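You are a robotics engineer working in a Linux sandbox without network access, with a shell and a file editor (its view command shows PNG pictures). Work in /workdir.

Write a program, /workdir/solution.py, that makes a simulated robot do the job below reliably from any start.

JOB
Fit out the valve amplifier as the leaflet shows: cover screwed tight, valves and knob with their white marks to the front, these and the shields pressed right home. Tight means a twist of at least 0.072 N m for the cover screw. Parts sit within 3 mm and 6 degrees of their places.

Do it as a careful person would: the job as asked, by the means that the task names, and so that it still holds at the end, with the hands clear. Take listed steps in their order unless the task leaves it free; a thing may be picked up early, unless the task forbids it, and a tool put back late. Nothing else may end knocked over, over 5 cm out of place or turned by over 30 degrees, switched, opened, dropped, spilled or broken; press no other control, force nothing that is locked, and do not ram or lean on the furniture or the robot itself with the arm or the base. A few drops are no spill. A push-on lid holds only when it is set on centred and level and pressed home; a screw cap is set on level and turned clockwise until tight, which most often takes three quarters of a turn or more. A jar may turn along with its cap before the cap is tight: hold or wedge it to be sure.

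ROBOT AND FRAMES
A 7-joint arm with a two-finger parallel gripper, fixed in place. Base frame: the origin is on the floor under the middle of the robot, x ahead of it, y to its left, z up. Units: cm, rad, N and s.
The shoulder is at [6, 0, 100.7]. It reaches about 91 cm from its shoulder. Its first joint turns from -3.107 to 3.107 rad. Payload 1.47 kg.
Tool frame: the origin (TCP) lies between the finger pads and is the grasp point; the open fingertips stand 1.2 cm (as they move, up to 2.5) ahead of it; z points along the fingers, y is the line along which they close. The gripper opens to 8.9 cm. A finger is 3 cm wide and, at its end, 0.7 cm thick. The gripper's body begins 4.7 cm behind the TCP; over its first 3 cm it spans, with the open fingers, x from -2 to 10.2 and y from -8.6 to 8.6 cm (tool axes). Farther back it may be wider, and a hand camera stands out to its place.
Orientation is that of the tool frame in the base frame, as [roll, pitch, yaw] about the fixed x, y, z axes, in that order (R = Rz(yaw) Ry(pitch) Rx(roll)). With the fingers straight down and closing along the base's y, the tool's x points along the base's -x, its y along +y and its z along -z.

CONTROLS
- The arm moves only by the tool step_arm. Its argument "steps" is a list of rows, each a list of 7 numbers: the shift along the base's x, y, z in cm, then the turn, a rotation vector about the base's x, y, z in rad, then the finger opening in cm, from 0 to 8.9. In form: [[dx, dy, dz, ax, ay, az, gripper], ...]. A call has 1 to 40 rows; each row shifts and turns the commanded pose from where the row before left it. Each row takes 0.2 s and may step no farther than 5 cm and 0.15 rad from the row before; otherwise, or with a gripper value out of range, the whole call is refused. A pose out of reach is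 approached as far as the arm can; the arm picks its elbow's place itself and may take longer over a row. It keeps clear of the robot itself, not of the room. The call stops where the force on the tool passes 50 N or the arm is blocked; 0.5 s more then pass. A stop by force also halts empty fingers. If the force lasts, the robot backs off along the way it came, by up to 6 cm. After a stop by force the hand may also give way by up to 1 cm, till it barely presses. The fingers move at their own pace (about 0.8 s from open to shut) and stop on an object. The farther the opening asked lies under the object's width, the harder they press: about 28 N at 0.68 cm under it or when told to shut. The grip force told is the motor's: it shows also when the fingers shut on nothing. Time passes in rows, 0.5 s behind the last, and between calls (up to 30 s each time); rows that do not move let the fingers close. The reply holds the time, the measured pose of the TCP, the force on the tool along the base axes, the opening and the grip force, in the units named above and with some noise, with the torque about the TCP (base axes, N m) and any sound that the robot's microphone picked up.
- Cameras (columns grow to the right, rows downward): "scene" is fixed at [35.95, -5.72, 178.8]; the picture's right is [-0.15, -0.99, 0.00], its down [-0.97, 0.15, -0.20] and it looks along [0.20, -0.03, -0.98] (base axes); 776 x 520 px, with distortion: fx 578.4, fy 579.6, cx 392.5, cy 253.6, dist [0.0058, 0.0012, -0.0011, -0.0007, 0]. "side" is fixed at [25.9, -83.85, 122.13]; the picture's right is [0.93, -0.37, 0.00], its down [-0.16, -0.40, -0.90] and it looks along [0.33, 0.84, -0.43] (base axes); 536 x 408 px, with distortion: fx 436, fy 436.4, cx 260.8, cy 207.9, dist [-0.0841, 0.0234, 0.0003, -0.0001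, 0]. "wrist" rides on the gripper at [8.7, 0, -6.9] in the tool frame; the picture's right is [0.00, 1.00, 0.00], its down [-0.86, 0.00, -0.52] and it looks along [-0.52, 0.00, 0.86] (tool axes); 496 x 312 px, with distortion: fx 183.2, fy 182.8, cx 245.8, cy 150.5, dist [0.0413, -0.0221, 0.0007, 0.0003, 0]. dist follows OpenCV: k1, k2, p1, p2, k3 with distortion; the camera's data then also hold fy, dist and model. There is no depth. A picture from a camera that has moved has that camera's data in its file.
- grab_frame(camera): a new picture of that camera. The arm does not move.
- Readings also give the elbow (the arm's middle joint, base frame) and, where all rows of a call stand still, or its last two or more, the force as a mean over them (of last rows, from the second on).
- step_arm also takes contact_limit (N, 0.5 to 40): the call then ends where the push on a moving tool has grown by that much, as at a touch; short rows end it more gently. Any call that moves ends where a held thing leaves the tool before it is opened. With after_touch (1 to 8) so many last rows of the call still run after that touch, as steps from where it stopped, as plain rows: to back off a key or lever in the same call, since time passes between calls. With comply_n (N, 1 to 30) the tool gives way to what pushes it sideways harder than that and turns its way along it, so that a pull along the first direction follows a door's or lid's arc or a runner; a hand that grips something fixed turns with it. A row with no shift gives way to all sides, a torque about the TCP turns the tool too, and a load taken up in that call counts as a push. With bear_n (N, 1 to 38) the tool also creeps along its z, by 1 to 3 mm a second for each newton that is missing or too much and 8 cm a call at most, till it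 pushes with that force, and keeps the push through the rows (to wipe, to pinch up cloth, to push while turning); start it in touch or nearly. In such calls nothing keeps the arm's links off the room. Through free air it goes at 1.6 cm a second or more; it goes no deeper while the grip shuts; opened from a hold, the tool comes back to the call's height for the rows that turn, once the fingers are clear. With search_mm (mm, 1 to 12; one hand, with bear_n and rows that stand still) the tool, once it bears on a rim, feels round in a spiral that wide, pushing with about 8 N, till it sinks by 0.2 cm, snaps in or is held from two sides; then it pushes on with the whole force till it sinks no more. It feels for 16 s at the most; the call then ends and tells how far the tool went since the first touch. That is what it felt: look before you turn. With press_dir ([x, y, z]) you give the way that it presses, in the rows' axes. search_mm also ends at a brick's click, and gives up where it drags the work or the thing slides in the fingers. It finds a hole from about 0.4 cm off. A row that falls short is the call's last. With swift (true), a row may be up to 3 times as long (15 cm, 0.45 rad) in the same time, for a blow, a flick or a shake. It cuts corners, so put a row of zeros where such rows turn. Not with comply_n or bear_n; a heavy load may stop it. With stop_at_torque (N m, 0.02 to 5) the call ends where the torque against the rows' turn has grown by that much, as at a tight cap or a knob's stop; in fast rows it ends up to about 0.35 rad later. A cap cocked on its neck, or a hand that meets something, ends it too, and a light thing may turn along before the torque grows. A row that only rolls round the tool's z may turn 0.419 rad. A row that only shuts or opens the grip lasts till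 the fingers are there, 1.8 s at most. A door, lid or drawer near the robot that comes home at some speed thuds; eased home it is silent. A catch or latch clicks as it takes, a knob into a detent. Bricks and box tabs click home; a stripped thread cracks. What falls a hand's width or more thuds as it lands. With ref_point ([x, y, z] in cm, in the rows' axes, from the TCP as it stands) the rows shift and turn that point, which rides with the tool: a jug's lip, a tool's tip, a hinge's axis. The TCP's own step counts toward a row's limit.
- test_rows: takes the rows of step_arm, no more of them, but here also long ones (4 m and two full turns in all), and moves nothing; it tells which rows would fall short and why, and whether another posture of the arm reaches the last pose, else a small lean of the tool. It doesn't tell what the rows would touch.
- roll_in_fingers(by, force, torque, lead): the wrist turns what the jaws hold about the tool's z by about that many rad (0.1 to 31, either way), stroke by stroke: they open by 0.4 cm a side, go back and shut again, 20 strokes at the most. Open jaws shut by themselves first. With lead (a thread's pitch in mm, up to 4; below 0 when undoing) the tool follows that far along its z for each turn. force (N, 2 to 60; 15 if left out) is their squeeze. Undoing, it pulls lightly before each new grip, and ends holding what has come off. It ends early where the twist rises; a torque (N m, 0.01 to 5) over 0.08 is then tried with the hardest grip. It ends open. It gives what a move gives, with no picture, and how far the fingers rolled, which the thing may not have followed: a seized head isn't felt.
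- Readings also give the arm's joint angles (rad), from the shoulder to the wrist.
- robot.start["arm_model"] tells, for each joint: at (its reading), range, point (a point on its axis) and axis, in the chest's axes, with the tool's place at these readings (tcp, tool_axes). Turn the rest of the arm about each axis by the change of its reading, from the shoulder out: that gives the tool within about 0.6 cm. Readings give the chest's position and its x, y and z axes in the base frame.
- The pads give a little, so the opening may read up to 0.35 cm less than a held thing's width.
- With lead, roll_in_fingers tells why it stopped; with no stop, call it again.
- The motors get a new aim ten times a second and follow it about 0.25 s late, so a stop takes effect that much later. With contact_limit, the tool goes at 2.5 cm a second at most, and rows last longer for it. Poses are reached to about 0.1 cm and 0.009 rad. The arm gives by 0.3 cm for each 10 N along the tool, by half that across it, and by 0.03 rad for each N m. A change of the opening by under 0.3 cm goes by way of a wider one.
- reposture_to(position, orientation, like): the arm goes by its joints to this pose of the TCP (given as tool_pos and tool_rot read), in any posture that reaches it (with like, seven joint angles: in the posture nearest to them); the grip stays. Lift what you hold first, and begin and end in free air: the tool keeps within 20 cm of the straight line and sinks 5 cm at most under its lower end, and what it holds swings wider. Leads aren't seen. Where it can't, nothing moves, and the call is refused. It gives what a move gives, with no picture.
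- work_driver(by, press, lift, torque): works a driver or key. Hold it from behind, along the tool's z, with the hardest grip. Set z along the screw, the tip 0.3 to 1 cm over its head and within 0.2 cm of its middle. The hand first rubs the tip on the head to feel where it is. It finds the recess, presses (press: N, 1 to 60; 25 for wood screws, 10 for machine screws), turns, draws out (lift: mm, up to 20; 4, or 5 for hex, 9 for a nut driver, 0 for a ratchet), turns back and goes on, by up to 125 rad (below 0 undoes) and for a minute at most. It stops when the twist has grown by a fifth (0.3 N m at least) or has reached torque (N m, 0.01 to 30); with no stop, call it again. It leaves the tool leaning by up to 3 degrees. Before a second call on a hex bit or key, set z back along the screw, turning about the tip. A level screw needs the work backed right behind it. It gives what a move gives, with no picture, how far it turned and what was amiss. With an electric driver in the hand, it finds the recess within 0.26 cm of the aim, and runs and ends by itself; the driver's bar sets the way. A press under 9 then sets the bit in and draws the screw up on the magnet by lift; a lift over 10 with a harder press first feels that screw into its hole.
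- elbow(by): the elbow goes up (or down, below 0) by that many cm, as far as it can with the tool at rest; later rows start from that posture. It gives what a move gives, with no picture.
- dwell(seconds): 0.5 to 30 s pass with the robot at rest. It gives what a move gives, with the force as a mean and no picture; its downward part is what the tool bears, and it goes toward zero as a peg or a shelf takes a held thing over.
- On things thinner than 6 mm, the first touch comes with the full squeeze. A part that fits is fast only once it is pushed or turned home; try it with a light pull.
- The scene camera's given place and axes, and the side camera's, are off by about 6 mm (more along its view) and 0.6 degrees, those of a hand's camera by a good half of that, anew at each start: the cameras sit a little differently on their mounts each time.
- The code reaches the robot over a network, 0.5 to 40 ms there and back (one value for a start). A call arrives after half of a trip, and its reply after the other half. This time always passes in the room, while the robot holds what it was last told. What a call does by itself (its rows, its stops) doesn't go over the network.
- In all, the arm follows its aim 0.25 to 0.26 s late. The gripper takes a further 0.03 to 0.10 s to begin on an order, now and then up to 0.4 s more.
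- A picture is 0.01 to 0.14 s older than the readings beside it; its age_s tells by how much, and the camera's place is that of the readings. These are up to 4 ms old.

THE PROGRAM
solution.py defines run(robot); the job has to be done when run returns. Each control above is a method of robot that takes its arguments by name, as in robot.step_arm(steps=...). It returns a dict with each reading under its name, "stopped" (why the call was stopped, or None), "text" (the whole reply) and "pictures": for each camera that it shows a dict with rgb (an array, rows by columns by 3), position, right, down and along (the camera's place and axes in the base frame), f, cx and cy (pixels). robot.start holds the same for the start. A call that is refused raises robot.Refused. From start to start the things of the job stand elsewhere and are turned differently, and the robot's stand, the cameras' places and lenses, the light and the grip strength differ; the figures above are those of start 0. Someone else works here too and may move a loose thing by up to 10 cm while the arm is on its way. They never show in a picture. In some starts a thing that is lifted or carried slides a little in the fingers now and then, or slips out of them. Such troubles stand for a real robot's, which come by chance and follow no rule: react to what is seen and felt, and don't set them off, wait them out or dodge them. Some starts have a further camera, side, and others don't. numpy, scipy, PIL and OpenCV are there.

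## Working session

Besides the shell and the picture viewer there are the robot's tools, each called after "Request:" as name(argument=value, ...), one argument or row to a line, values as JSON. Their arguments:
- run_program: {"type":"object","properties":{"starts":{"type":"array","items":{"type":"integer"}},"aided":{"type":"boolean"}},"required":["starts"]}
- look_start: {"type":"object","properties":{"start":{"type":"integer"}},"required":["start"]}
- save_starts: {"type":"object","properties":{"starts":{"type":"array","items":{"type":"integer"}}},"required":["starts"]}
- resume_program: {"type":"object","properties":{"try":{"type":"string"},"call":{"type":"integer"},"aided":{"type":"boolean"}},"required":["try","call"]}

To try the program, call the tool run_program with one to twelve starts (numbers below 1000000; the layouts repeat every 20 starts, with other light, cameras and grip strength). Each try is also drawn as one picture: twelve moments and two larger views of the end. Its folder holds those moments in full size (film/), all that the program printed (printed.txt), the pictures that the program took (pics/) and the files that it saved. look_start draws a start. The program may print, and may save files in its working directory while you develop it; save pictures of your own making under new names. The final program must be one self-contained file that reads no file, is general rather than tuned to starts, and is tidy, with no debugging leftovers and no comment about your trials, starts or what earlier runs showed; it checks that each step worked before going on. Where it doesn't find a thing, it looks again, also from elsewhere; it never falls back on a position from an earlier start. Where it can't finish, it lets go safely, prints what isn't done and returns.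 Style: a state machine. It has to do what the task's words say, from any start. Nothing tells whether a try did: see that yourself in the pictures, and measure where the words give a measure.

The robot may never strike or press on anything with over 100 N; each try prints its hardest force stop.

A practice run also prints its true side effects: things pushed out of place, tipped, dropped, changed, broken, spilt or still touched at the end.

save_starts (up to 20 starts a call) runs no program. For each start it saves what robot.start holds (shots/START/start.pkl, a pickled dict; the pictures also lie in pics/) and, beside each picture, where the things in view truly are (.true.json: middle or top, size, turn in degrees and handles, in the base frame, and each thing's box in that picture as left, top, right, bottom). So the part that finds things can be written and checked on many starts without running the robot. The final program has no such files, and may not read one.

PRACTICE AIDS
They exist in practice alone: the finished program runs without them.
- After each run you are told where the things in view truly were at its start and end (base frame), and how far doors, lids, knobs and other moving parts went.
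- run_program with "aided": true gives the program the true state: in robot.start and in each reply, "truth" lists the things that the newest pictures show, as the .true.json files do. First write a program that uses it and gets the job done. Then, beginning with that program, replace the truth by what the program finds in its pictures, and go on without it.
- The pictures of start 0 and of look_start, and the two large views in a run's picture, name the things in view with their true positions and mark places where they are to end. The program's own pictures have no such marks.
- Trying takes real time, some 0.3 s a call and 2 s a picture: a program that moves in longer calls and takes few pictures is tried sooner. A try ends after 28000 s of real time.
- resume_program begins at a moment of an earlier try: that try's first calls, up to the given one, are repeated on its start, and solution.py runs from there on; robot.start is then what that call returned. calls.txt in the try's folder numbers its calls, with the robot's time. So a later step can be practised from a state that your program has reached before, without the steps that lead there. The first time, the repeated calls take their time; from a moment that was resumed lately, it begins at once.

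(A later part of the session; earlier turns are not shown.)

```bash
cd /workdir; cat src/c_see.py src/d_fit.py
```

```text
# ----------------------------------------------------------------------------------------------------- vision

GREY, BLACK, WHITE, STEEL = (105, 104, 102), (22, 22, 22), (215, 215, 215), (175, 175, 175)
CREAM, WOOD, GREEN, COPPER = (190, 178, 138), (175, 128, 78), (72, 102, 88), (175, 95, 45)
TO_FEATURES = np.array([[1 / 3, 1 / 3, 1 / 3], [0.8, 0.0, -0.8], [-0.8, 1.6, -0.8]], np.float32)
TOOL_COLOURS = {'stand': (28, 62, 150), 'other stand': (200, 150, 20)}
# Radii of a valve's base at its side, foot and neck, and radius and height of the rim of its silvered cap.
VALVE_LOOKS = {'rectifier': (1.66, 1.58, 1.48, 1.25, 10.5), 'driver': (1.51, 1.47, 1.42, 1.02, 8.72),
               'power': (1.64, 1.55, 1.45, 1.36, 12.18)}
SLOTS = np.arange(-3, 4) * 0.7
TOOL_SKIRT = 11.5       # height of the lower edge of the screwdriver's body over its tip


def features(rgb):
    """Log brightness, warmth and greenness: exposure and colour cast only shift them."""
    return cv2.transform(np.log(np.asarray(rgb, np.float32) + 12.0), TO_FEATURES)


class Picture:
    """A camera's picture with its place, which a mount correction (shift and turn in its own axes) amends."""

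    def __init__(self, data, place, mount=np.zeros(6)):
        self.rgb = np.asarray(data['rgb'])
        self.focal = np.array([data['f'], data.get('fy', data['f'])])
        self.centre = np.array([data['cx'], data['cy']])
        self.dist = np.array(data.get('dist', np.zeros(5)), float)
        self.given = (np.array(place, float), np.array([data['right'], data['down'], data['along']], float).T)
        self.remount(mount)
        self.features = features(self.rgb)
        sharp, mean = (cv2.GaussianBlur(self.rgb.astype(np.float32), (0, 0), blur) for blur in (0.6, 3.0))
        self.slopes = [cv2.transform(cv2.Sobel(sharp, -1, *order, scale=1 / 8) / (mean + 12.0), TO_FEATURES)
                       for order in ((1, 0), (0, 1))]
        self.free = np.ones(self.rgb.shape[:2], np.uint8)

    def remount(self, mount):
        place, axes = self.given
        self.place = place + axes @ mount[:3]
        self.axes = axes @ Rotation.from_rotvec(mount[3:]).as_matrix()

    def project(self, points, precision=np.float32):
        """Pixels of points; those that the lens cannot show fall outside the picture."""
        local = (np.asarray(points, float) - self.place) @ self.axes
        depth = np.maximum(local[..., 2], 1e-3)
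        x, y = local[..., 0] / depth, local[..., 1] / depth
        r2, (k1, k2, p1, p2) = x * x + y * y, self.dist[:4]
        gain = 1 + r2 * (k1 + k2 * r2)
        pixels = np.stack([x * gain + 2 * p1 * x * y + p2 * (r2 + 2 * x * x),
                           y * gain + p1 * (r2 + 2 * y * y) + 2 * p2 * x * y], -1) * self.focal + self.centre
        return np.where((r2 < 2.9)[..., None], pixels, -50.0).astype(precision)

    def on_level(self, pixel, z):
        """The point at height z that a pixel shows."""
        matrix = np.array([[self.focal[0], 0, self.centre[0]], [0, self.focal[1], self.centre[1]], [0, 0, 1.0]])
        ray = self.axes @ np.r_[cv2.undistortPoints(np.array([[pixel]], float), matrix, self.dist).ravel(), 1.0]
        return self.place + ray * (z - self.place[2]) / ray[2]

    def mask_out(self, centres, radii):
        """Mark what these spheres of the robot hide."""
        for centre, radius in zip(centres, radii):
            sight = unit(centre - self.place)
            side = unit(np.cross(sight, self.axes[:, 1]))
            rim = self.project([centre + radius * (math.cos(a) * side + math.sin(a) * np.cross(sight, side))
                                for a in np.arange(0, 2 * math.pi, 0.4)])
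            rim = rim[rim[:, 0] != -50.0]
            if len(rim) > 2:
                cv2.fillConvexPoly(self.free, np.round(rim).astype(np.int32), 0)

    def sample(self, image, points):
        """Values of an image at points, which are arranged in rows and columns."""
        return cv2.remap(image, self.project(points), None, cv2.INTER_LINEAR)

    def shows(self, points):
        pixels = self.project(np.reshape(points, (1, -1, 3)))
        return cv2.remap(self.free, pixels, None, cv2.INTER_NEAREST).reshape(np.shape(points)[:-1]) > 0

    def plan(self, centre, half, step):
        """The level plane through centre seen from above: columns along x, rows along y; and where it is in view."""
        ticks = np.arange(-round(half / step), round(half / step) + 1) * step
        points = centre + np.stack([*np.meshgrid(ticks, ticks), np.zeros((len(ticks),) * 2)], -1)
        pixels = self.project(points)
        blur = 0.45 * step * self.focal[0] / np.linalg.norm(centre - self.place)
        image = cv2.GaussianBlur(self.features, (0, 0), blur) if blur > 0.5 else self.features
        view, seen = cv2.remap(image, pixels, None, cv2.INTER_LINEAR), cv2.remap(self.free, pixels, None, cv2.INTER_NEAREST) > 0
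        view[~seen] = np.median(view[seen], axis=0) if seen.any() else 0.0
        return view, seen


class Sketch:
    """A small drawing of a thing from above, in its own axes, to be matched with a plan view."""
    FINE = 4

    def __init__(self, half_u, half_v, step, ground):
        self.step, self.count = step, np.array([round(half_u / step), round(half_v / step)])
        columns, rows = (2 * self.count + 1) * self.FINE
        self.canvas = np.full((rows, columns, 3), ground, np.uint8)

    def fill(self, points, colour):
        pixels = (np.asarray(points) / self.step + self.count + 0.5) * self.FINE - 0.5
        cv2.fillConvexPoly(self.canvas, cv2.convexHull(np.round(pixels * 16).astype(np.int32)), colour, cv2.LINE_8, 4)

    def box(self, u, v, half_u, half_v, colour, to=(0.0, 0.0)):
        corners = np.array([(u + a * half_u, v + b * half_v) for a in (-1, 1) for b in (-1, 1)])
        self.fill(np.r_[corners, corners + to], colour)

    def disc(self, u, v, radius, colour, to=(0.0, 0.0)):
        """A disc, drawn out toward another centre where an upright cylinder is seen at a slant."""
        ring = circle(radius, 24)[:, :2] + (u, v)
        self.fill(np.r_[ring, ring + to], colour)

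    def template(self):
        small = cv2.resize(self.canvas, tuple(2 * self.count + 1), interpolation=cv2.INTER_AREA)
        return features(cv2.GaussianBlur(small, (0, 0), 0.6))


def circle(radius, count, z=0.0):
    angles = np.arange(count) * 2 * math.pi / count
    return np.stack([radius * np.cos(angles), radius * np.sin(angles), np.full(count, z)], 1)


def sketch(kind, step, slant, tool=None):
    """The template of a kind and the height that it lies at; slant is how things shift per cm of height over it."""
    slant = np.asarray(slant)
    if kind == 'chassis':
        art = Sketch(11.0, 16.0, step, GREY)
        art.box(0, 0, 10, 15, GREEN)
        for place in PLACES:
            if place.kind in VALVES:
                art.disc(place.u, place.v, 1.6, (150, 148, 140) if place.kind == 'driver' else (200, 195, 175))
        for v in (-11.8, 11.8):
            art.box(*(np.array([6.6, v]) + 3 * slant), 3.0, 3.0, BLACK)
        art.box(*(np.array([6.6, 0.0]) + 3 * slant), 2.2, 1.3, COPPER)
        art.box(*(np.array([6.6, 0.0]) + 4 * slant), 1.1, 2.5, (70, 70, 72))
    elif kind == 'rack':
        art = Sketch(11.7, 7.2, step, GREY)
        art.box(0, 0, 10.5, 6, WOOD)
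        for valve, u, v, _ in HOLES[kind]:
            art.disc(u, v, 0.85 * KINDS[valve].radius, (100, 92, 80), slant * (KINDS[valve].height - 3.0))
    elif kind == 'block':
        art = Sketch(4.8, 2.9, step, GREY)
        art.box(0, 0, 3.6, 1.8, WOOD)
    elif kind in TOOL_COLOURS:
        art = Sketch(8.7, 8.7, step, GREY)
        art.box(0, 0, 5.25, 3.5, (120, 85, 50), -6.5 * slant)
        art.box(0, 0, 5.25, 3.5, WOOD)
        art.disc(0, 0, 0.5, (90, 65, 40))
        if tool is not None:
            art.box(*(4.5 * slant), 2.2, 2.2, tool, 13.5 * slant)
    elif kind == 'cover':
        art = Sketch(5.6, 3.4, step, GREY)
        art.box(0, 0, 5, 2.8, CREAM)
        for u in SLOTS:
            art.box(u, 0, 0.15, 1.7, (45, 42, 35))
        for u in (-3.9, 3.9):
            art.disc(u, 0, 0.3, (60, 55, 45))
    elif kind == 'shield':
        art = Sketch(2.7, 2.7, step, GREY)
        art.disc(0, 0, 2.05, STEEL)
        art.disc(0, 0, 0.9, (70, 70, 70))
    else:
        art = Sketch(2.8, 2.8, step, GREY)
        art.disc(0, 0, 1.35, (32, 32, 32), -1.8 * slant)
    return art.template()


SEARCH = {   # plan step, yaw step in degrees, yaw range in degrees
    'chassis': (0.5, 5, 360), 'rack': (0.4, 5, 360), 'block': (0.25, 6, 180), 'stand': (0.3, 6, 180),
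    'other stand': (0.3, 6, 180), 'cover': (0.2, 6, 180), 'shield': (0.2, 1, 1), 'knob': (0.2, 1, 1)}


def search(picture, kind, centre, half, count=3, colour=None):
    """The best matches of a kind within half of centre, which gives the height that it stands at."""
    step, turn, span = SEARCH[kind]
    shape = KINDS[kind]
    level = np.asarray(centre, float) + UP * shape.height
    view, seen = picture.plan(level, half + step * math.hypot(*sketch(kind, step, np.zeros(2)).shape[:2]) / 2, step)
    size, middle = view.shape[0], (view.shape[0] - 1) / 2
    slant = (level - picture.place)[:2] / (picture.place[2] - level[2]) * (half < 20)
    found, apart = [], min(0.9 * shape.width, 6.0)
    for yaw in np.radians(np.arange(0, span, turn)):
        axes = rot_z(yaw)[:2, :2]
        to_view = np.c_[axes, middle - axes @ [middle, middle]]
        turned = cv2.warpAffine(view, to_view, (size, size), flags=cv2.INTER_LINEAR | cv2.WARP_INVERSE_MAP,
                                borderMode=cv2.BORDER_REPLICATE)
        template = sketch(kind, step, slant @ axes, colour)
        scores = match(turned, template)
        for _ in range(count):
            _, score, _, (column, row) = cv2.minMaxLoc(scores)
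            pixel = to_view @ np.r_[peak(scores, row, column) + (np.array(template.shape[1::-1]) - 1) / 2, 1.0]
            offset = (pixel - middle) * step
            if np.abs(offset).max() <= half and seen[round(pixel[1]), round(pixel[0])]:
                found.append(Thing(kind, np.asarray(centre, float) + np.r_[offset, 0.0], wrap(yaw), score))
            cv2.circle(scores, (column, row), round(apart / step), -1.0, -1)
    best = []
    for thing in sorted(found, key=lambda t: -t.score):
        if all(math.dist(thing.foot, other.foot) > apart or (span > 180 and abs(wrap(thing.yaw - other.yaw)) > 2.0)
               for other in best):
            best.append(thing)
    return best[:count]


def search_stand(picture, kind, centre, half):
    """Matches of a stand with its electric screwdriver, which shows as a large blue or yellow patch."""
    step, stands = 0.4, []
    view, seen = picture.plan(centre + UP * 16.0, half, step)
    warmth = view[..., 1] - np.median(view[..., 1])
    mask = warmth < -0.55 if kind == 'stand' else (warmth > 0.85) & (view[..., 2] > 0.35)
    mask = cv2.morphologyEx((mask & seen).astype(np.uint8), cv2.MORPH_OPEN, np.ones((4, 4), np.uint8))
    _, _, stats, middles = cv2.connectedComponentsWithStats(mask)
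    for area, middle in zip(stats[1:, cv2.CC_STAT_AREA] * step ** 2, middles[1:]):
        if 11.0 < area < 130.0:
            near = centre + np.r_[(middle - (len(view) - 1) / 2) * step, 0.0]
            stands += search(picture, kind, near, 6.0, 1, TOOL_COLOURS[kind])
    return [stand for stand in stands if stand.score > 0.45]


def match(view, template):
    """Normalised correlation, damped where the view has far less contrast than the template."""
    rows, columns = template.shape[:2]
    centred = template - template.mean((0, 1))
    product = cv2.matchTemplate(view - view.mean((0, 1)), centred, cv2.TM_CCORR)
    mean, square = (cv2.blur(image, (columns, rows), anchor=(0, 0))[:product.shape[0], :product.shape[1]]
                    for image in (view, view * view))
    own = float((centred ** 2).sum(2).mean())
    spread = np.maximum((square - mean * mean).sum(2), 0) + 0.04 * own
    return product / (rows * columns * np.sqrt(spread * own))


def peak(scores, row, column):
    """Column and row of a maximum, to a fraction of a pixel."""
    def vertex(line, at):
        if not 0 < at < len(line) - 1:
            return at
        a, b, c = line[at - 1:at + 2]
        return at + float(np.clip((a - c) / min(2 * (a - 2 * b + c), -1e-9), -0.5, 0.5))
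    return np.array([vertex(scores[row], column), vertex(scores[:, column], row)])


class Outline:
    """The edges of a kind that show from an eye point, as short strokes of three points in the kind's own frame."""

    def __init__(self, kind, eye):
        self.eye, self.facing, self.strokes = eye, math.atan2(eye[1], eye[0]), []
        shape = KINDS.get(kind)
        if kind in HOLES:
            self.box(*shape.half, 0.0, shape.height, 1.2)
        elif kind == 'tool':
            self.screwdriver(shape.height)
        elif kind == 'cover':
            self.box(*shape.half, 0.0, shape.height, 1.0)
            for u, side in itertools.product(SLOTS, (-0.15, 0.15)):
                self.line((u + side, -1.5, shape.height), (u + side, 1.5, shape.height), 1.5)
            for u in (-3.9, 3.9):
                self.arc(0.3, shape.height, centre=(u, 0.0))
        elif kind in VALVES:
            side, foot, neck, cap, cap_height = VALVE_LOOKS[kind]
            self.tube(side, PIN + 0.3, PIN + 2.4, foot=False)
            self.arc(foot, PIN, 1.25)
            self.arc(neck, PIN + 2.55, 0.9)
            self.arc(cap, cap_height)
        elif kind == 'shield':
            self.tube(2.07, 0.0, shape.height, 1.5)
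            self.arc(2.07, shape.height)
            self.arc(0.9, shape.height)
        elif kind == 'knob':
            self.tube(shape.radius, 0.0, shape.height)
            self.arc(shape.radius, shape.height, 1.3, back=True)
        elif kind == 'screw':
            self.arc(shape.radius, shape.height - 0.15)
            self.tube(0.2, 0.8, 1.2, 0.4, foot=False)
        elif kind == 'post':
            self.arc(0.55, 0.0)
            self.arc(0.25, 0.0)
        elif kind == 'chassis':
            for name, u, v, w in LANDMARKS:
                self.strokes += [stroke + (u, v, DECK + w) for stroke in Outline(name, eye - (u, v, DECK + w)).strokes]
        else:
            self.socket(kind)

    def screwdriver(self, top):
        """The white cross on its top, the rims of its body and the body's two outer edges."""
        for turn in (rot_z(quarter * math.pi / 2) for quarter in range(4)):
            for side in (-0.12, 0.12):
                self.line(turn @ (0.18, side, top), turn @ (0.5, side, top), 0.16)
            self.line(turn @ (0.53, -0.08, top), turn @ (0.53, 0.08, top), 0.16)
            facing = self.eye @ turn[:, 0] > 2.1
            self.line(*(turn @ (2.08, end, TOOL_SKIRT if facing else top - 0.3) for end in (-1.5, 1.5)), 0.5)
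            if facing != (self.eye @ turn[:, 1] > 2.1):
                self.line(turn @ (2.0, 2.0, TOOL_SKIRT + 0.5), turn @ (2.0, 2.0, top - 1.0), 2.0)

    def socket(self, kind):
        """The pin holes of a socket, or the dots round the knob's shaft, with the white dot in front."""
        if kind == 'dial':
            dots = [(1.85, angle, 0.13) for angle in range(-120, 151, 30)] + [(1.85, 180, 0.25)]
        elif kind == 'small socket':
            dots = [(0.963, angle, 0.22) for angle in (180, 90, -90, 30, -30)] + [(2.4, 180, 0.25)]
        else:
            dots = [(0.8, 44, 0.25), (0.8, -44, 0.25), (0.826, 134, 0.25), (0.826, -134, 0.25), (2.4, 180, 0.25)]
            self.arc(1.6, 0.0)
        for distance, angle, radius in dots:
            self.arc(radius, 0.0, centre=(rot_z(math.radians(angle)) @ [distance, 0, 0])[:2])

    def add(self, points):
        self.strokes += list(points.reshape(-1, 3, 3))

    def line(self, a, b, step):
        count = 3 * max(1, round(math.dist(a, b) / step))
        self.add(np.asarray(a, float) + np.outer((np.arange(count) + 0.5) / count, np.subtract(b, a)))

    def arc(self, radius, z, span=math.pi, centre=(0.0, 0.0), back=False):
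        count = 3 * max(6 if span > 3 else 4, round(2 * span * radius / 0.6))
        angles = self.facing + math.pi * back + span * (2 * (np.arange(count) + 0.5) / count - 1)
        self.add(np.stack([centre[0] + radius * np.cos(angles), centre[1] + radius * np.sin(angles), np.full(count, z)], 1))

    def tube(self, radius, low, high, step=0.6, foot=True):
        edge = math.acos(min(radius / math.hypot(*self.eye[:2]), 1.0))
        for angle in (self.facing - edge, self.facing + edge):
            self.line(rot_z(angle) @ [radius, 0, low], rot_z(angle) @ [radius, 0, high], step)
        if foot:
            self.arc(radius, low, edge)

    def box(self, half_u, half_v, low, high, step):
        corners = np.array([(-half_u, -half_v), (half_u, -half_v), (half_u, half_v), (-half_u, half_v)])
        for a, b in zip(corners, np.roll(corners, -1, 0)):
            self.line((*a, high), (*b, high), step)
            if (self.eye[:2] - (a + b) / 2) @ unit(a + b) > 1.0:
                self.line((*a, low), (*b, low), step)


# Landmarks on the bare chassis: look, u, v, height over the deck.
LANDMARKS = (('socket', -0.2, 0.0, 0.04), ('socket', -0.4, 11.8, 0.04), ('socket', -0.4, -11.8, 0.04),
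             ('small socket', -6.0, 6.8, 0.04), ('small socket', -6.0, -6.8, 0.04), ('dial', -6.6, 0.0, 0.01),
             ('post', 6.6, 3.9, POST), ('post', 6.6, -3.9, POST))


def level_freedoms(shift, turn=0.0):
    """How far a standing thing may be from where it is expected: rows of a shift and a turn."""
    return np.array([[shift, 0, 0, 0, 0, 0], [0, shift, 0, 0, 0, 0], [0, 0, 0, 0, 0, turn]])[:3 if turn else 2]


def fit_outline(picture, kind, foot, axes, freedoms, hidden=None):
    """Move a thing within its freedoms until its edges lie on the picture's: foot, axes and a score from 0 to 1."""
    amounts, score = np.zeros(len(freedoms)), 0.0

    def placed(amount):
        twist = amount @ freedoms
        return foot + twist[:3], Rotation.from_rotvec(twist[3:]).as_matrix() @ axes

    for pixel_step in (1.2, 0.5, 0.2, 0.08):
        at, turned = placed(amounts)
        own = np.array(Outline(kind, (picture.place - at) @ turned).strokes)
        clear = picture.shows(at + own @ turned.T).all(1)
        if hidden is not None:
            clear &= ~hidden(at + own[:, 1] @ turned.T)
        if clear.sum() < max(6, 0.3 * len(own)):
            return foot, axes, 0.0
        own = own[clear]
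        pixels = picture.project(at + own @ turned.T)
        along = unit(pixels[:, 2] - pixels[:, 0])
        moves = np.array([picture.project(a + own @ t.T) - pixels for a, t in map(placed, amounts + 0.1 * np.eye(len(amounts)))]) * 10
        steps = pixel_step / np.maximum(np.abs(moves).max((1, 2, 3)), 1.0)
        counts = np.minimum(np.ceil(1 / steps), 14) if pixel_step > 1 else np.full(len(steps), 3)
        steps = 1 / counts if pixel_step > 1 else steps
        grid = np.array(list(itertools.product(*(np.arange(-n, n + 1) * step for n, step in zip(counts, steps)))))
        trials = (pixels + np.tensordot(grid, moves, 1)).reshape(len(grid), -1, 2).astype(np.float32)
        slope_x, slope_y = (cv2.remap(image, trials, None, cv2.INTER_LINEAR).reshape(len(grid), -1, 3, 3).mean(2)
                            for image in picture.slopes)
        contrast = np.linalg.norm(slope_x * along[:, 1:] - slope_y * along[:, :1], axis=2)
        scores = (contrast / (contrast + 0.05)).mean(1)
        best = np.argmax(scores - 0.02 * ((amounts + grid) ** 2).sum(1))
        amounts, score = amounts + grid[best], float(scores[best])
    return *placed(amounts), score


def fit_thing(picture, thing, shift, turn=0.0, hidden=None):
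    """A standing thing as the picture has it."""
    foot, axes, score = fit_outline(picture, thing.kind, thing.foot, rot_z(thing.yaw), level_freedoms(shift, turn), hidden)
    return replace(thing, foot=foot, yaw=math.atan2(axes[1, 0], axes[0, 0]), score=score)


def find_mark(picture, kind, foot, axes):
    """Direction of the white mark in the part's own frame, and how clearly it stands out."""
    step = math.radians(1.5)
    eye = (picture.place - foot) @ axes
    angles = math.atan2(eye[1], eye[0]) + np.arange(-120, 120) * step
    if kind == 'knob':
        rings, width, span = [(r, KINDS[kind].height) for r in np.linspace(0.65, 1.2, 6)], 16, 120
    else:
        rings, width, span = [(VALVE_LOOKS[kind][0] + 0.01, z) for z in np.linspace(PIN + 0.6, PIN + 2.1, 8)], 10, 38
    own = np.array([np.stack([r * np.cos(angles), r * np.sin(angles), np.full(len(angles), z)], 1) for r, z in rings])
    points = foot + own @ axes.T
    # On a driver valve's cream base, light and shade outdo the mark; there it is told by being less warm.
    whiteness = np.log(picture.rgb.astype(np.float32) + 12.0) @ np.float32([-(kind == 'driver'), 0.0, 1.0])
    rows = picture.sample(cv2.GaussianBlur(whiteness, (0, 0), 0.5), points)
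    flanks = np.roll(rows, width, 1), np.roll(rows, -width, 1)
    ridge = np.median(np.where(picture.shows(points), rows - np.maximum(*flanks), 0.0), axis=0)
    best = 120 - span + int(np.argmax(ridge[120 - span:120 + span + 1]))
    around = np.arange(best - width, best + width + 1)
    profile = rows.mean(0).take(around, mode='wrap')
    profile -= np.linspace(profile[0], profile[-1], len(profile))
    weights = np.maximum(profile - 0.4 * profile.max(), 0) + 1e-9
    return wrap(angles[0] + step * (weights @ around) / weights.sum()), float(ridge[best]) * (abs(best - 120) < span - 1 or span == 120)


def find_line(picture, foot, axes, reach):
    """The white line on a knob, near the knob's own x: its direction, the knob's foot as it tells, and the match."""
    step, margin = 0.02, round(reach / 0.02)
    along, across = np.meshgrid(np.arange(-10 - margin, 59 + margin) * step, np.arange(-22 - margin, 23 + margin) * step)
    bar = ((along > 0.25) & (np.abs(across) < 0.13)).astype(np.float32)
    template = cv2.GaussianBlur(bar, (0, 0), 0.07 / step)[margin:-margin, margin:-margin]
    own, grey = np.stack([along, across, np.full(bar.shape, KINDS['knob'].height)], -1), picture.rgb.astype(np.float32).mean(2)
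    matches = []
    for angle in np.radians(np.arange(-20, 20.1, 0.5)):
        turned = axes @ rot_z(angle)
        scores = cv2.matchTemplate(picture.sample(grey, foot + own @ turned.T), template, cv2.TM_CCOEFF_NORMED)
        _, score, _, at = cv2.minMaxLoc(scores)
        matches.append((angle, foot + turned[:, :2] @ (np.array(at) - margin) * step, score))
    return max(matches, key=lambda found: found[2])


def fit_screwdriver(picture, foot, axes):
    """The held screwdriver, whose x is toward the camera: foot, axes and the match.

    The white cross on its top gives the place of that end, and the lower edge of its blue body gives the tilt.
    Where that edge is out of sight, it is taken to have turned about the pads."""
    height, step = KINDS['tool'].height, 0.03
    top, red = foot + axes[:, 2] * height, np.log(picture.rgb[..., 0].astype(np.float32) + 12.0)
    plane = np.stack(np.meshgrid(*[np.arange(-70, 71) * step] * 2), -1)
    cross = ((np.abs(plane).max(2) < 0.53) & (np.abs(plane).min(2) < 0.12)).astype(np.float32)
    template, matches = cv2.GaussianBlur(cross, (0, 0), 1.3)[45:-45, 45:-45], []
    for centre in top + np.outer(np.arange(-1.2, 1.21, 0.1), unit(top - picture.place)):
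        scores = cv2.matchTemplate(picture.sample(red, centre + plane @ axes[:, :2].T), template, cv2.TM_CCOEFF_NORMED)
        _, score, _, (column, row) = cv2.minMaxLoc(scores)
        matches.append((score, *(centre + axes[:, 0] * (peak(scores, row, column)[0] - 45) * step)))
    scores, centres = np.array(matches)[:, 0], np.array(matches)[:, 1:]
    top, expected = np.average(centres, 0, np.maximum(scores - scores.max() + 0.02, 0)), top
    if (picture.place - top) @ axes[:, 0] < 2.7:
        axes = Rotation.from_rotvec(axes[:, 1] * ((top - expected) @ axes[:, 0]) / 4.1).as_matrix() @ axes
        return top - axes[:, 2] * height, axes, float(scores.max())
    rgb = cv2.GaussianBlur(picture.rgb.astype(np.float32), (0, 0), 0.7)
    blue = (rgb[..., 2] - rgb[..., 0]) / (rgb[..., 2] + rgb[..., 0] + 20)
    tilted = Rotation.from_rotvec(np.outer(np.arange(0.2, -0.2, -0.002), axes[:, 1])).as_matrix() @ axes
    skirt = np.array([(2.08, y, TOOL_SKIRT - height) for y in (-1.2, -0.9, -0.6, 0.6, 0.9, 1.2)])
    profile = picture.sample(np.clip(blue - np.median(blue), 0.0, 0.3), top + np.einsum('nij,kj->nki', tilted, skirt)).mean(1)
    drop = profile[:-16] - profile[16:]
    axes = tilted[8 + round(np.average(np.arange(len(drop)), weights=np.maximum(drop - 0.7 * drop.max(), 0) + 1e-9))]
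    return top - axes[:, 2] * height, axes, float(scores.max()) * (drop.max() > 0.05)


def calibrate(pictures, chassis, mount):
    """Correct the hand camera's mount and the chassis' pose together, from the landmarks in several views."""
    own = np.array([(u, v, DECK + w) for _, u, v, w in LANDMARKS])

    def landmarks(x):
        return x[6:9] + own @ rot_z(x[9]).T

    def misses(x):
        for picture in pictures:
            picture.remount(x[:6])
        predicted = [picture.project(landmarks(x), float) for picture in pictures]
        pixels = np.ravel([predicted[view][index] - pixel for view, index, pixel in seen])
        return np.r_[pixels / (1 + (pixels / 0.5) ** 2) ** 0.25, 1.2 * x[:3], 100.0 * x[3:6], 1.5 * (x[8] - BENCH_Z)]

    x = np.r_[mount, chassis.foot, chassis.yaw]
    for shift in (0.3, 0.15):
        seen = []
        for view, picture in enumerate(pictures):
            picture.remount(x[:6])
            whole = fit_thing(picture, Thing('chassis', x[6:9], x[9]), 3 * shift, 0.1 * shift)
            for index, (name, *_) in enumerate(LANDMARKS):
                found = fit_thing(picture, Thing(name, whole.point(*own[index]), whole.yaw), shift)
                if found.score > 0.45:
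                    seen.append((view, index, picture.project(found.foot, float)))
        if len(seen) < 4 * len(pictures):
            raise Trouble('too few landmarks of the chassis are in view')
        result = least_squares(misses, x)
        x = result.x
    return x[:6], Thing('chassis', x[6:9], wrap(x[9]), 1.0), float(np.median(np.abs(result.fun)))


def find_chassis(picture, centre, half):
    """The match whose sockets and posts fit best, or None."""
    fits = [fit_thing(picture, guess, 0.8, 0.07) for guess in search(picture, 'chassis', centre, half, 5)]
    best = max(fits, key=lambda thing: thing.score, default=None)
    return best if best is not None and best.score > 0.48 else None


def distinct(things):
    """The best-scoring things, less those that overlap a better one."""
    kept = []
    for thing in sorted(things, key=lambda t: -t.score):
        if all(math.dist(thing.foot, other.foot) > 0.8 * KINDS[thing.kind].width for other in kept):
            kept.append(thing)
    return kept
```

```bash
cd /workdir; cat src/e_arm.py
```

```text
# ------------------------------------------------------------------------------------------------ arm and eyes

class Arm:
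    """The robot's controls in terms of hand poses."""

    def __init__(self, robot):
        self.robot, self.opening = robot, min(robot.start['finger_gap'], 8.9)
        self.snapped = False        # whether the part in work has been heard to snap home
        self.note(robot.start)

    def note(self, reply):
        self.reply, self.gap, self.joints = reply, reply['finger_gap'], np.array(reply['joint angles'])
        self.position = np.array(reply['tool_pos'], float)
        self.axes = Rotation.from_euler('xyz', reply['tool_rot']).as_matrix()
        heard = reply.get('text', '').partition('heard')[2].partition('\n')[0]
        if 'snap' in heard or 'pop' in heard:
            self.snapped = heard.rfind('snap') > heard.rfind('pop')

    @property
    def pose(self):
        return np.r_[self.position, math.atan2(self.axes[0, 1], -self.axes[1, 1]), math.atan2(self.axes[2, 0], -self.axes[2, 2])]

    @property
    def load(self):
        """The force that pushes the hand up."""
        return self.reply.get('mean force', self.reply['force'])[2]

    def at(self, point):
        """Where a point of the tool frame is."""
        return self.position + self.axes @ point

    def step(self, rows, **options):
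        """Run rows of shifts and turns; tells whether they all ran."""
        for first in range(0, len(rows), 40):
            steps = [[*map(float, row), float(self.opening)] for row in rows[first:first + 40]]
            self.note(self.robot.step_arm(steps=steps, **options))
            if self.reply['stopped'] or 'out of reach' in self.reply['text']:
                return False
        return True

    def nudge(self, shift, turn=(0.0, 0.0, 0.0)):
        """Shift the hand a little, and rest while the force is read."""
        self.step([np.r_[shift, turn], np.zeros(6), np.zeros(6)])

    def give_way(self, shift, point=None):
        """Nudge the hand, and let it yield to a push from the side; and to a torque about a point of the tool frame."""
        force, turn = np.array(self.reply.get('mean force', self.reply['force'])), np.zeros(3)
        if point is not None:
            lever = self.axes @ point
            turn = np.clip(0.05 * (self.reply['moment'] - np.cross(lever / 100, force)), -0.012, 0.012)
            shift = shift - np.cross(turn, lever)
        self.nudge(shift + np.clip(0.02 * force, -0.08, 0.08) * [1, 1, 0], turn)

    def rows_through(self, poses):
        turns = Rotation.from_matrix([self.axes, *tool_axes(poses[:, 3], poses[:, 4])])
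        return np.c_[np.diff(np.vstack([self.position, poses[:, :3]]), axis=0), (turns[1:] * turns[:-1].inv()).as_rotvec()]

    def follow(self, poses):
        """Go through the poses of a planned path and come to rest."""
        if not self.step(np.r_[self.rows_through(poses), np.zeros((1, 6))]):
            raise Trouble(f"the arm was stopped on its way: {self.reply['stopped'] or 'out of reach'}")

    def line(self, pose, pace=0.5, touch=None):
        """Go straight to a pose, by pace for each row; tells whether it got there without a touch."""
        whole = self.rows_through(pose[None])[0]
        count = math.ceil(max(np.linalg.norm(whole[:3]) / pace, np.linalg.norm(whole[3:]) / 0.06, 1))
        return self.step([whole / count] * count, **({'contact_limit': touch} if touch else {}))

    def align(self, pose, point, tolerance=0.05):
        """Nudge the hand until a point of the tool frame lies where it would at this pose.

        The joints move in small jumps, so the tolerance is eased from try to try."""
        axes = tool_axes(*pose[3:])
        for attempt in range(12):
            miss = pose[:3] + axes @ point - self.at(point)
            turn = Rotation.from_matrix(axes @ self.axes.T).as_rotvec()
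            turn *= np.linalg.norm(turn) > 0.007 + 0.001 * attempt
            if np.linalg.norm(miss * [1, 1, 0.4]) < tolerance + 0.004 * attempt and not turn.any():
                return
            row = (0.6 if attempt else 0.9) * np.r_[miss - np.cross(turn, self.axes @ point), turn]
            self.step([row / max(np.linalg.norm(row[:3]), np.linalg.norm(row[3:]) / 0.06, 1.0)])

    def fingers(self, opening):
        self.opening = float(np.clip(opening, 0.0, 8.9))
        self.step(np.zeros((1, 6)))

    def bear(self, force, rows=8, slide=(0.0, 0.0)):
        """Press straight down with a force, sliding sideways at first."""
        steps = np.zeros((rows, 6))
        steps[:3, :2] = np.divide(slide, 3)
        self.step(steps, bear_n=force, press_dir=DOWN.tolist())

    def run_screwdriver(self):
        """Press on the screwdriver, which then runs, for some seconds; tells whether the twist has reached its mark.

        The hand creeps round with the bit, as the stop by torque needs a turn to measure against."""
        self.step([[0, 0, 0, 0, 0, -0.004]] * 25, bear_n=8.0, press_dir=DOWN.tolist(), stop_at_torque=SCREW_TWIST)
        return 'torque grew' in (self.reply['stopped'] or '') or abs(self.reply['moment'][2]) > 1.5 * SCREW_TWIST

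    def reposture(self, joints):
        """Take the posture nearest to these joint angles, with the tool where it is."""
        self.note(self.robot.reposture_to(position=self.position.tolist(), like=joints.tolist(),
                                          orientation=Rotation.from_matrix(self.axes).as_euler('xyz').tolist()))


class Eyes:
    """Takes pictures and finds the things of the job in them."""

    def __init__(self, robot, arm, world):
        self.robot, self.arm, self.world = robot, arm, world
        self.mount = np.zeros(6)
        self.corrections = {}       # for each fixed camera, its true place and axes

    def hand(self):
        spheres = hand_spheres(self.arm.gap)
        picture = Picture(self.robot.grab_frame(camera='wrist')['pictures']['wrist'], self.arm.at(CAMERA_IN_TOOL), self.mount)
        self.mask(picture, spheres[spheres[:, 2] > -6.0])
        return picture

    def mask(self, picture, spheres):
        """Leave out of a picture what these spheres of the tool frame hide."""
        picture.mask_out(self.arm.position + spheres[:, :3] @ self.arm.axes.T, spheres[:, 3] + 0.25)

    def fixed(self, camera):
        links = [np.array(self.arm.reply['elbow']), self.arm.at([0.0, 0.0, -30.0]), self.arm.position]
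        centres = np.concatenate([np.linspace(a, b, 10) for a, b in zip(links, links[1:])])
        data = self.robot.grab_frame(camera=camera)['pictures'][camera]
        picture = Picture(data, data['position'])
        picture.mask_out(centres, np.full(len(centres), 6.0))
        if camera in self.corrections:
            picture.place, picture.axes = self.corrections[camera]
        return picture

    def correct(self, camera, picture):
        """Shift a fixed camera so that it shows the chassis where the hand's camera has measured it."""
        true = self.world.chassis
        seen = find_chassis(picture, true.foot, 5.0)
        if seen is not None:
            freedoms = np.r_[level_freedoms(0.3, 0.02), [np.r_[3.0 * unit(true.foot - picture.place), 0, 0, 0]]]
            foot, axes, _ = fit_outline(picture, 'chassis', seen.foot, rot_z(seen.yaw), freedoms)
            turn = rot_z(true.yaw) @ axes.T
            self.corrections[camera] = picture.place, picture.axes = true.foot + turn @ (picture.place - foot), turn @ picture.axes

    def fit_chassis(self, picture, guess):
        """The chassis by those of its landmarks that its parts do not hide."""
        prisms = np.array([thing.prism() for thing in [guess, *(self.world.at_home(place, guess) for place in self.world.fitted)]])

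        def hidden(points):
            sight = picture.place - points
            rays = points[:, None] + np.arange(0.2, 13.0, 0.8)[:, None] * (sight / sight[:, 2:])[:, None]
            return ((prism_gaps(rays, prisms) < 0) & (rays[..., 2, None] < prisms[:, 6])).any((1, 2))
        return fit_thing(picture, guess, 0.8, 0.07, hidden)

    def refind_chassis(self, picture):
        """The chassis near where it was, or None."""
        former = self.world.chassis
        guesses = [former] + [guess for guess in search(picture, 'chassis', former.foot, 14.0, 4)
                              if abs(wrap(guess.yaw - former.yaw)) < 1.0]
        best = max((self.fit_chassis(picture, guess) for guess in guesses), key=lambda thing: thing.score)
        return best if best.score > 0.45 else None

    def take_stock(self, picture, centre, half, kinds=('stand', 'other stand', 'rack', 'cover', 'shield', 'block', 'knob')):
        """Find the loose things round centre and bring the world up to date; returns what was found.

        A thing that is not where one was known must show better than one that is."""
        world, centre, fresh = self.world, np.r_[centre[:2], self.world.bench], []
        for kind in filter(world.wanted, kinds):
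            found, known = [], world.of_kind(kind)
            upright = kind in TOOL_COLOURS and (kind, 0) not in world.emptied
            for guess in search_stand(picture, kind, centre, half) if upright else search(picture, kind, centre, half, 5):
                if guess.score > 0.25 and world.is_free(guess, fresh):
                    former = min(known, key=lambda other: math.dist(other.foot, guess.foot), default=None)
                    moved = math.inf if former is None else math.dist(former.foot, guess.foot)
                    thing = self.verify(picture, guess, former)
                    if thing.score > (0.5 if moved < 3.0 else 0.56 if world.lacks(kind) else 0.62 if moved < 13.0 else 1.0):
                        found.append(thing)
            found = distinct(found)[:world.wanted(kind)]
            world.merge(kind, found, picture)
            fresh += found
        return fresh

    def verify(self, picture, guess, former):
        """Fit a match by its edges, and check it by what only the real thing has."""
        thing = fit_thing(picture, guess, 0.8, 0.1 * (KINDS[guess.kind].half[0] > 0))
        if thing.kind == 'rack':
            valves = [fit_thing(picture, valve, 0.3).score for valve in self.world.contents(thing)]
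            thing.score = 0.5 * thing.score + 0.5 * np.mean([score for score in valves if score] or [thing.score])
        elif thing.kind == 'knob':
            mark, clarity = find_mark(picture, 'knob', thing.foot, np.eye(3))
            thing.yaw, thing.score = mark, thing.score * (clarity > 0.25)
        elif thing.kind in HOLES and former is not None and abs(wrap(thing.yaw - former.yaw)) > math.pi / 2:
            thing.yaw = wrap(thing.yaw + math.pi)
        return thing

    def part(self, picture, thing, shift):
        """Measure a part where it stands, and tell whether its mark shows; None if it is not there."""
        found = fit_thing(picture, thing, shift, 0.1 * (KINDS[thing.kind].half[0] > 0))
        if found.score < 0.5:
            return None, False
        mark = self.mark(picture, thing.kind, found.foot, np.eye(3))
        if mark is not None:
            found.yaw = mark
        return found, mark is not None or thing.kind not in MARKED

    @staticmethod
    def mark(picture, kind, foot, axes):
        """Direction of a part's white mark in these axes; None if it has none or it does not show."""
        if kind not in MARKED:
            return None
        mark, clarity = find_mark(picture, kind, foot, axes)
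        if clarity < (0.055 if kind == 'driver' else 0.25):
            return None
        return mark + (find_line(picture, foot, axes @ rot_z(mark), 0.3)[0] if kind == 'knob' else 0.0)

    def held(self, picture, hold):
        """How the part sits in the fingers as the picture has it; None if it does not show."""
        arm, kind, turn = self.arm, hold.kind, 0.0
        foot, axes, across = arm.at(hold.foot), arm.axes @ hold.axes(), arm.axes[:, 1]
        along = np.cross(across, axes[:, 2])
        if kind == 'screw':
            return None
        if kind == 'tool':
            foot, axes, score = fit_screwdriver(picture, foot, axes @ rot_z(-hold.spin))
            score -= 0.3
        elif kind == 'knob':
            # Only its line shows against the dark fingers; a shift of that is taken as a slide along the knob's axis.
            turn, apparent, score = find_line(picture, foot, axes, 0.9)
            sight = foot + axes[:, 2] * KINDS['knob'].height - picture.place
            foot = foot - axes[:, 2] * ((apparent - foot) @ along) * (sight @ axes[:, 2]) / (sight @ along)
            score -= 0.4
        else:
            freedoms = np.array([np.r_[0.6 * along, 0, 0, 0], np.r_[0.8 * axes[:, 2], 0, 0, 0],
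                                 0.1 * np.r_[np.cross(across, foot - arm.position), across]])
            starts = np.arange(-3, 4) if kind == 'cover' else [0]       # its slots also match when they are a few off
            fits = [fit_outline(picture, kind, foot + start * along, axes, freedoms) for start in starts]
            foot, axes, score = max(fits, key=lambda fit: fit[2])
            if kind in VALVES:
                centred = fit_outline(picture, kind, foot, axes, np.c_[[0.2 * across, 0.15 * along], np.zeros((2, 3))])[0]
                turn = self.mark(picture, kind, centred, axes) or 0.0
        upright = arm.axes.T @ axes[:, 2]
        seen = Hold(kind, arm.axes.T @ (foot - arm.position), math.atan2(upright[0], -upright[2]), hold.spin + turn)
        return seen if score > 0.4 else None
```

```bash
cd /workdir; sed -n 1,300p src/f_job.py
```

```text
# ---------------------------------------------------------------------------------------------------- the job

# Spots that the hand's camera searches: how far beyond the chassis and how far to its left.
SWEEP_SPOTS = ((10, 28), (10, -28), (-6, 30), (-6, -30), (22, -8), (22, 12), (10, 48), (10, -48))
KNOB_TOLERANCE = math.radians(3.5)


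class Odds:
    """How likely a hole is at each level offset from its site. Tries that miss it narrow that down."""
    SPOTS = np.stack(np.meshgrid(*[np.arange(-55, 56) * 0.02] * 2), -1)

    def __init__(self, yaw, spread, catch, middle=(0.0, 0.0)):
        """The spread is along the pads and across them; a try that is within catch of the hole finds it."""
        self.catch = catch
        self.odds = (4.0 + (((self.SPOTS - middle) @ rot_z(yaw)[:2, :2] / spread) ** 2).sum(2)) ** -3

    def best(self):
        return self.SPOTS.reshape(-1, 2)[np.argmax(cv2.GaussianBlur(self.odds, (0, 0), 0.5 * self.catch / 0.02))]

    def missed(self, spot, by=0.0, by_less_than=math.inf):
        away = np.linalg.norm(self.SPOTS - spot, axis=2)
        self.odds[(away < max(by, self.catch)) | (away > by_less_than)] *= 0.15


class State(Enum):
    SURVEY = auto()
    CALIBRATE = auto()
    SWEEP = auto()
    NEXT = auto()
    LOCATE = auto()
    APPROACH = auto()
    GRASP = auto()
    CARRY = auto()
    SET_DOWN = auto()
    FEEL_IN = auto()
    DRIVE = auto()
    PRESS_IN = auto()
    RELEASE = auto()
    PRESS_TOP = auto()
    CHECK = auto()
    TURN_KNOB = auto()
    PUT_BACK = auto()
    RECOVER = auto()
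    GIVE_UP = auto()
    FINISH = auto()
    DONE = auto()


class Job:
    """The state machine. Each state is a method that does its step, checks it and names the next state."""
    TRIES = 8

    def __init__(self, robot):
        self.robot, self.world, self.arm = robot, World(), Arm(robot)
        self.kin = Kinematics(robot.start)
        self.planner, self.eyes = Planner(self.kin, self.world), Eyes(robot, self.arm, self.world)
        self.steps, self.undone = list(STEPS), []
        self.surveys, self.troubles, self.calibrated = 0, 0, False
        self.scene = None       # the newest picture of the fixed camera
        self.picture = None     # the newest picture of the part over its place
        self.part = None        # the part in work, as it last stood
        self.astray = False     # whether it stands badly at its place and is to be taken again
        self.hold = None        # how it is to sit, or sits, in the fingers
        self.holding = False
        self.bias = None        # a hold as the camera showed it, and as it was
        self.yaw = 0.0          # the part's yaw at its place

    @property
    def action(self):
        return self.steps[0][0]

    @property
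    def place(self):
        return self.steps[0][1]

    @property
    def site(self):
        return self.part.foot if self.action == 'put back' else self.world.site(self.place)

    def run(self, state=State.SURVEY):
        while state is not State.DONE:
            try:
                state = getattr(self, state.name.lower())()
            except (Trouble, self.robot.Refused) as trouble:
                print(f'{state.name.lower()}: {trouble}')
                self.troubles += 1
                last_resort = {State.GIVE_UP: State.FINISH, State.FINISH: State.DONE}
                state = last_resort.get(state, State.RECOVER if self.troubles < self.TRIES else State.GIVE_UP)
        if self.undone:
            print('Not done: ' + ', '.join(f'{action} the {place.name}' for action, place in self.undone))
        else:
            print('The amplifier is fitted out.')

    # ------------------------------------------------------------------------------------------------ moves

    def go(self, pose):
        """Go to a pose by a path that keeps clear."""
        spheres = hand_spheres(max(self.arm.gap, self.arm.opening))
        if self.holding:
            spheres = np.r_[spheres, self.hold.spheres()]
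        path = self.planner.route(self.arm.pose, self.arm.joints[6], pose, spheres, self.holding and self.hold.kind == 'tool')
        if path is None:
            raise Trouble('there is no clear way')
        self.arm.follow(path)
        if self.holding:
            self.check_grip()

    def go_to_see(self, spot, height, side=None, slant=0.4):
        """Bring the hand's camera over a spot; tells whether that could be done."""
        try:
            self.go(self.planner.view(spot, self.arm.pose, height, side, slant))
        except Trouble:
            return False
        return True

    def rise_to(self, z):
        """Go straight up till the TCP is at least that high."""
        self.arm.line(shifted(self.arm.pose, UP * max(z - self.arm.position[2], 0.3)), pace=1.5)

    def park(self):
        """Draw the arm back to where it hides least of the work from the fixed camera."""
        data, here = self.robot.start['pictures']['scene'], self.kin.polar(self.arm.pose, self.arm.joints[6])
        eye, along = np.array(data['position']), np.array(data['along'])
        middle = eye + along * (BENCH_Z - eye[2]) / along[2] if self.world.chassis is None else self.world.chassis.foot
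        azimuth = self.kin.azimuth(middle)
        sights = unit(middle + np.outer(np.arange(-40, 41, 10), rot_z(azimuth)[:, 1]) - eye)

        def in_the_way(polar):
            wrist = self.kin.from_polar(polar)[:3] + UP * 25.0
            return np.maximum(16.0 - np.linalg.norm(np.cross(wrist - eye, sights), axis=1), 0).sum() + abs(polar[0] - here[0])

        parks = sorted((np.array([azimuth + side, 30.0, BENCH_Z + 31.0, np.clip(here[3], -1.7, 1.7), 0.0])
                        for side in (-0.9, 0.0, 0.9)), key=in_the_way)
        park = parks[self.surveys % len(parks)]
        if self.calibrated:
            self.go(self.kin.from_polar(park))
        else:
            self.arm.follow(self.planner.between([here, park]))
        self.raise_elbow()

    def raise_elbow(self):
        """In free air, bring an elbow that has drifted aside back to where the planner takes it to be."""
        joints = self.kin.solve(self.arm.pose[None])[0][0]
        if 0.15 < np.abs(joints - self.arm.joints)[3:].max() < 1.5 and abs(joints[6]) < MAX_ROLL + 0.2:
            self.arm.reposture(joints)

    def check_grip(self):
        if abs(self.arm.gap - KINDS[self.hold.kind].width + 0.1) > 0.35:
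            self.holding = False
            raise Trouble(f'the {self.hold.kind} is not in the fingers')

    def foot_height(self):
        """Height of the held part's foot over its site."""
        return self.arm.at(self.hold.foot)[2] - self.site[2]

    def foot_offset(self):
        """How far the held part's foot is off its site, along x and y."""
        return (self.arm.at(self.hold.foot) - self.site)[:2]

    def over(self, height, offset=(0.0, 0.0), twist=0.0):
        """The hand pose that has the held part's foot that high over its site."""
        return self.hold.pose(self.site + np.r_[offset, height], self.yaw + twist)

    def poise(self, offset):
        """Bring the held part down its site's axis, to just over where it meets; tells whether it touched nothing."""
        arm, place = self.arm, self.place
        high = place.clear > place.meet + 0.5 and self.foot_height() > place.clear - 1.0
        if self.foot_height() < place.meet + 0.2:
            arm.line(shifted(arm.pose, UP * (place.meet + 0.4 - self.foot_height())), pace=0.3, touch=12.0)
        for gate in [place.clear + 0.5] * bool(high) + [place.meet + 0.4]:
            if not arm.line(self.over(gate, offset), pace=0.4, touch=3.0):
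                return False
            arm.align(self.over(gate, offset), self.hold.foot, 0.06)
        return True

    def lower(self, offset=(0.0, 0.0)):
        """Lower the held part until it touches."""
        if self.poise(offset):
            self.arm.line(self.over(self.place.home - 0.6, offset), pace=0.12, touch=3.0)

    def push(self, offset, limits):
        """Press in small steps until the part snaps home or resists, then ease off. The limits hold outside and inside.

        Till it touches, the part is kept on its aim; from then on the hand goes where the seat leads it."""
        arm, place, touched = self.arm, self.place, False
        for _ in range(60):
            depth = place.meet - self.foot_height()
            if arm.snapped or self.foot_height() < place.home - 0.5 or arm.load > np.interp(depth, (0.1, 0.5), limits):
                break
            touched = touched or arm.load > 1.5 or depth > 0.3
            down = DOWN * (0.12 if arm.load < 4.0 else 0.08)
            if touched:
                arm.give_way(down, self.hold.foot if self.holding else None)
            else:
                arm.nudge(down + 0.6 * np.r_[offset - self.foot_offset(), 0.0])
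        arm.nudge(UP * GIVE * max(arm.load - 1.0, 0.0))

    def run_down(self, weight):
        """Load the screwdriver and let it run while it sinks; tells whether the screw has got tight."""
        arm, spot, stalls, sunk = self.arm, self.foot_offset(), 0, math.inf
        for _ in range(8):
            if arm.load - weight < 4.5:
                arm.nudge(np.r_[0.7 * (spot - self.foot_offset()), -0.08])      # under load the arm creeps sideways
        while sunk > 0.08 or stalls == 1:
            before = self.foot_height()
            stalls = stalls + 1 if arm.run_screwdriver() else 0
            self.check_grip()
            sunk = before - self.foot_height()
            if stalls > 1 or (stalls and self.foot_height() < self.place.home + 0.15):
                return True
        return False

    def look_holding(self):
        """Measure how the part sits in the fingers; returns the picture, less what the part hides."""
        picture = self.eyes.hand()
        seen = self.eyes.held(picture, self.hold)
        if seen is not None:
            seen = seen.moved(*self.bias)
            if seen.kind != 'tool' or math.dist(seen.foot, self.hold.foot) > 0.25:      # its far tip is measured roughly
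                self.hold = seen
        self.eyes.mask(picture, self.hold.spheres())
        return picture

    def follow_chassis(self, seen, doubt):
        """Take over a new measure of the chassis if it differs by more than its doubt; tells whether it did."""
        place = self.place
        moved = math.dist(seen.point(place.u, place.v, DECK), self.world.site(place)) > doubt
        if moved or abs(wrap(seen.yaw - self.world.chassis.yaw)) > 0.1 * doubt:
            self.world.chassis = seen
        return seen is self.world.chassis

    def step_done(self):
        self.steps.pop(0)
        self.troubles = 0
        return State.NEXT

    def take_again(self, part, reason):
        """The part stands badly at its place, and counts as a loose one again."""
        self.world.fitted.remove(self.place)
        self.world.loose.append(part)
        self.part, self.astray = part, True
        raise Trouble(reason)

    # ----------------------------------------------------------------------------------------------- states

    def survey(self):
        """Find the chassis and the loose things with the fixed camera."""
        self.park()
        self.surveys += 1
        self.scene = self.eyes.fixed('scene')
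        if self.calibrated:
            chassis = self.eyes.refind_chassis(self.scene)
            if chassis is not None:
                self.follow_chassis(chassis, 1.0)
        else:
            chassis = find_chassis(self.scene, self.scene.on_level(self.scene.centre, self.world.bench), 55.0)
            if chassis is None:
                raise Trouble('the chassis is not in sight')
            self.world.chassis = chassis
        self.eyes.take_stock(self.scene, self.world.chassis.foot, 55.0)
        return State.SWEEP if self.calibrated else State.CALIBRATE

    def calibrate(self):
        """Measure the chassis and the hand camera's mount from three views, then correct the fixed camera."""
        sign, pictures = math.copysign(1.0, -self.arm.joints[6]), []
        for yaw, tilt in ((1.7 * sign, -0.1), (0.0, 0.35), (-1.7 * sign, 0.2)):
            target = self.world.chassis.point(-1.5, 0.0, DECK)
            self.go(self.planner.view(target, self.arm.pose, 21.0, yaws=[yaw], tilts=[tilt]))
            pictures.append(self.eyes.hand())
        chassis = find_chassis(pictures[1], self.world.chassis.foot, 14.0)
        if chassis is None:
            raise Trouble('the chassis is not where it was seen')
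        self.eyes.mount, self.world.chassis, miss = calibrate(pictures, chassis, self.eyes.mount)
        if miss > 0.4:
            raise Trouble('the views of the chassis do not agree')
        self.calibrated = True
        self.eyes.correct('scene', self.scene)
        self.eyes.take_stock(self.scene, self.world.chassis.foot, 55.0)
        return State.SWEEP

    def sweep(self):
        """Search round the chassis with the hand's camera for what is still missing."""
        world = self.world
        needed = {HOLDER.get(place.kind, place.kind) for _, place in self.steps}
        outward = rot_z(self.kin.azimuth(world.chassis.foot))
        small = [thing.foot for thing in world.loose if thing.kind in ('cover', 'shield', 'block', 'knob')]
        middle = np.mean(small or [world.chassis.foot], axis=0)
        spots = [world.chassis.foot + outward @ (*spot, 0.0) for spot in SWEEP_SPOTS]
        for spot in sorted(spots, key=lambda spot: math.dist(spot, middle)):
            if not any(map(world.lacks, needed)):
                break
            self.rise_to(world.bench + 29.0)
            if self.go_to_see(spot, 42.0):
                self.eyes.take_stock(self.eyes.hand(), spot, 24.0)
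        return State.NEXT

    def next(self):
        if not self.steps:
```

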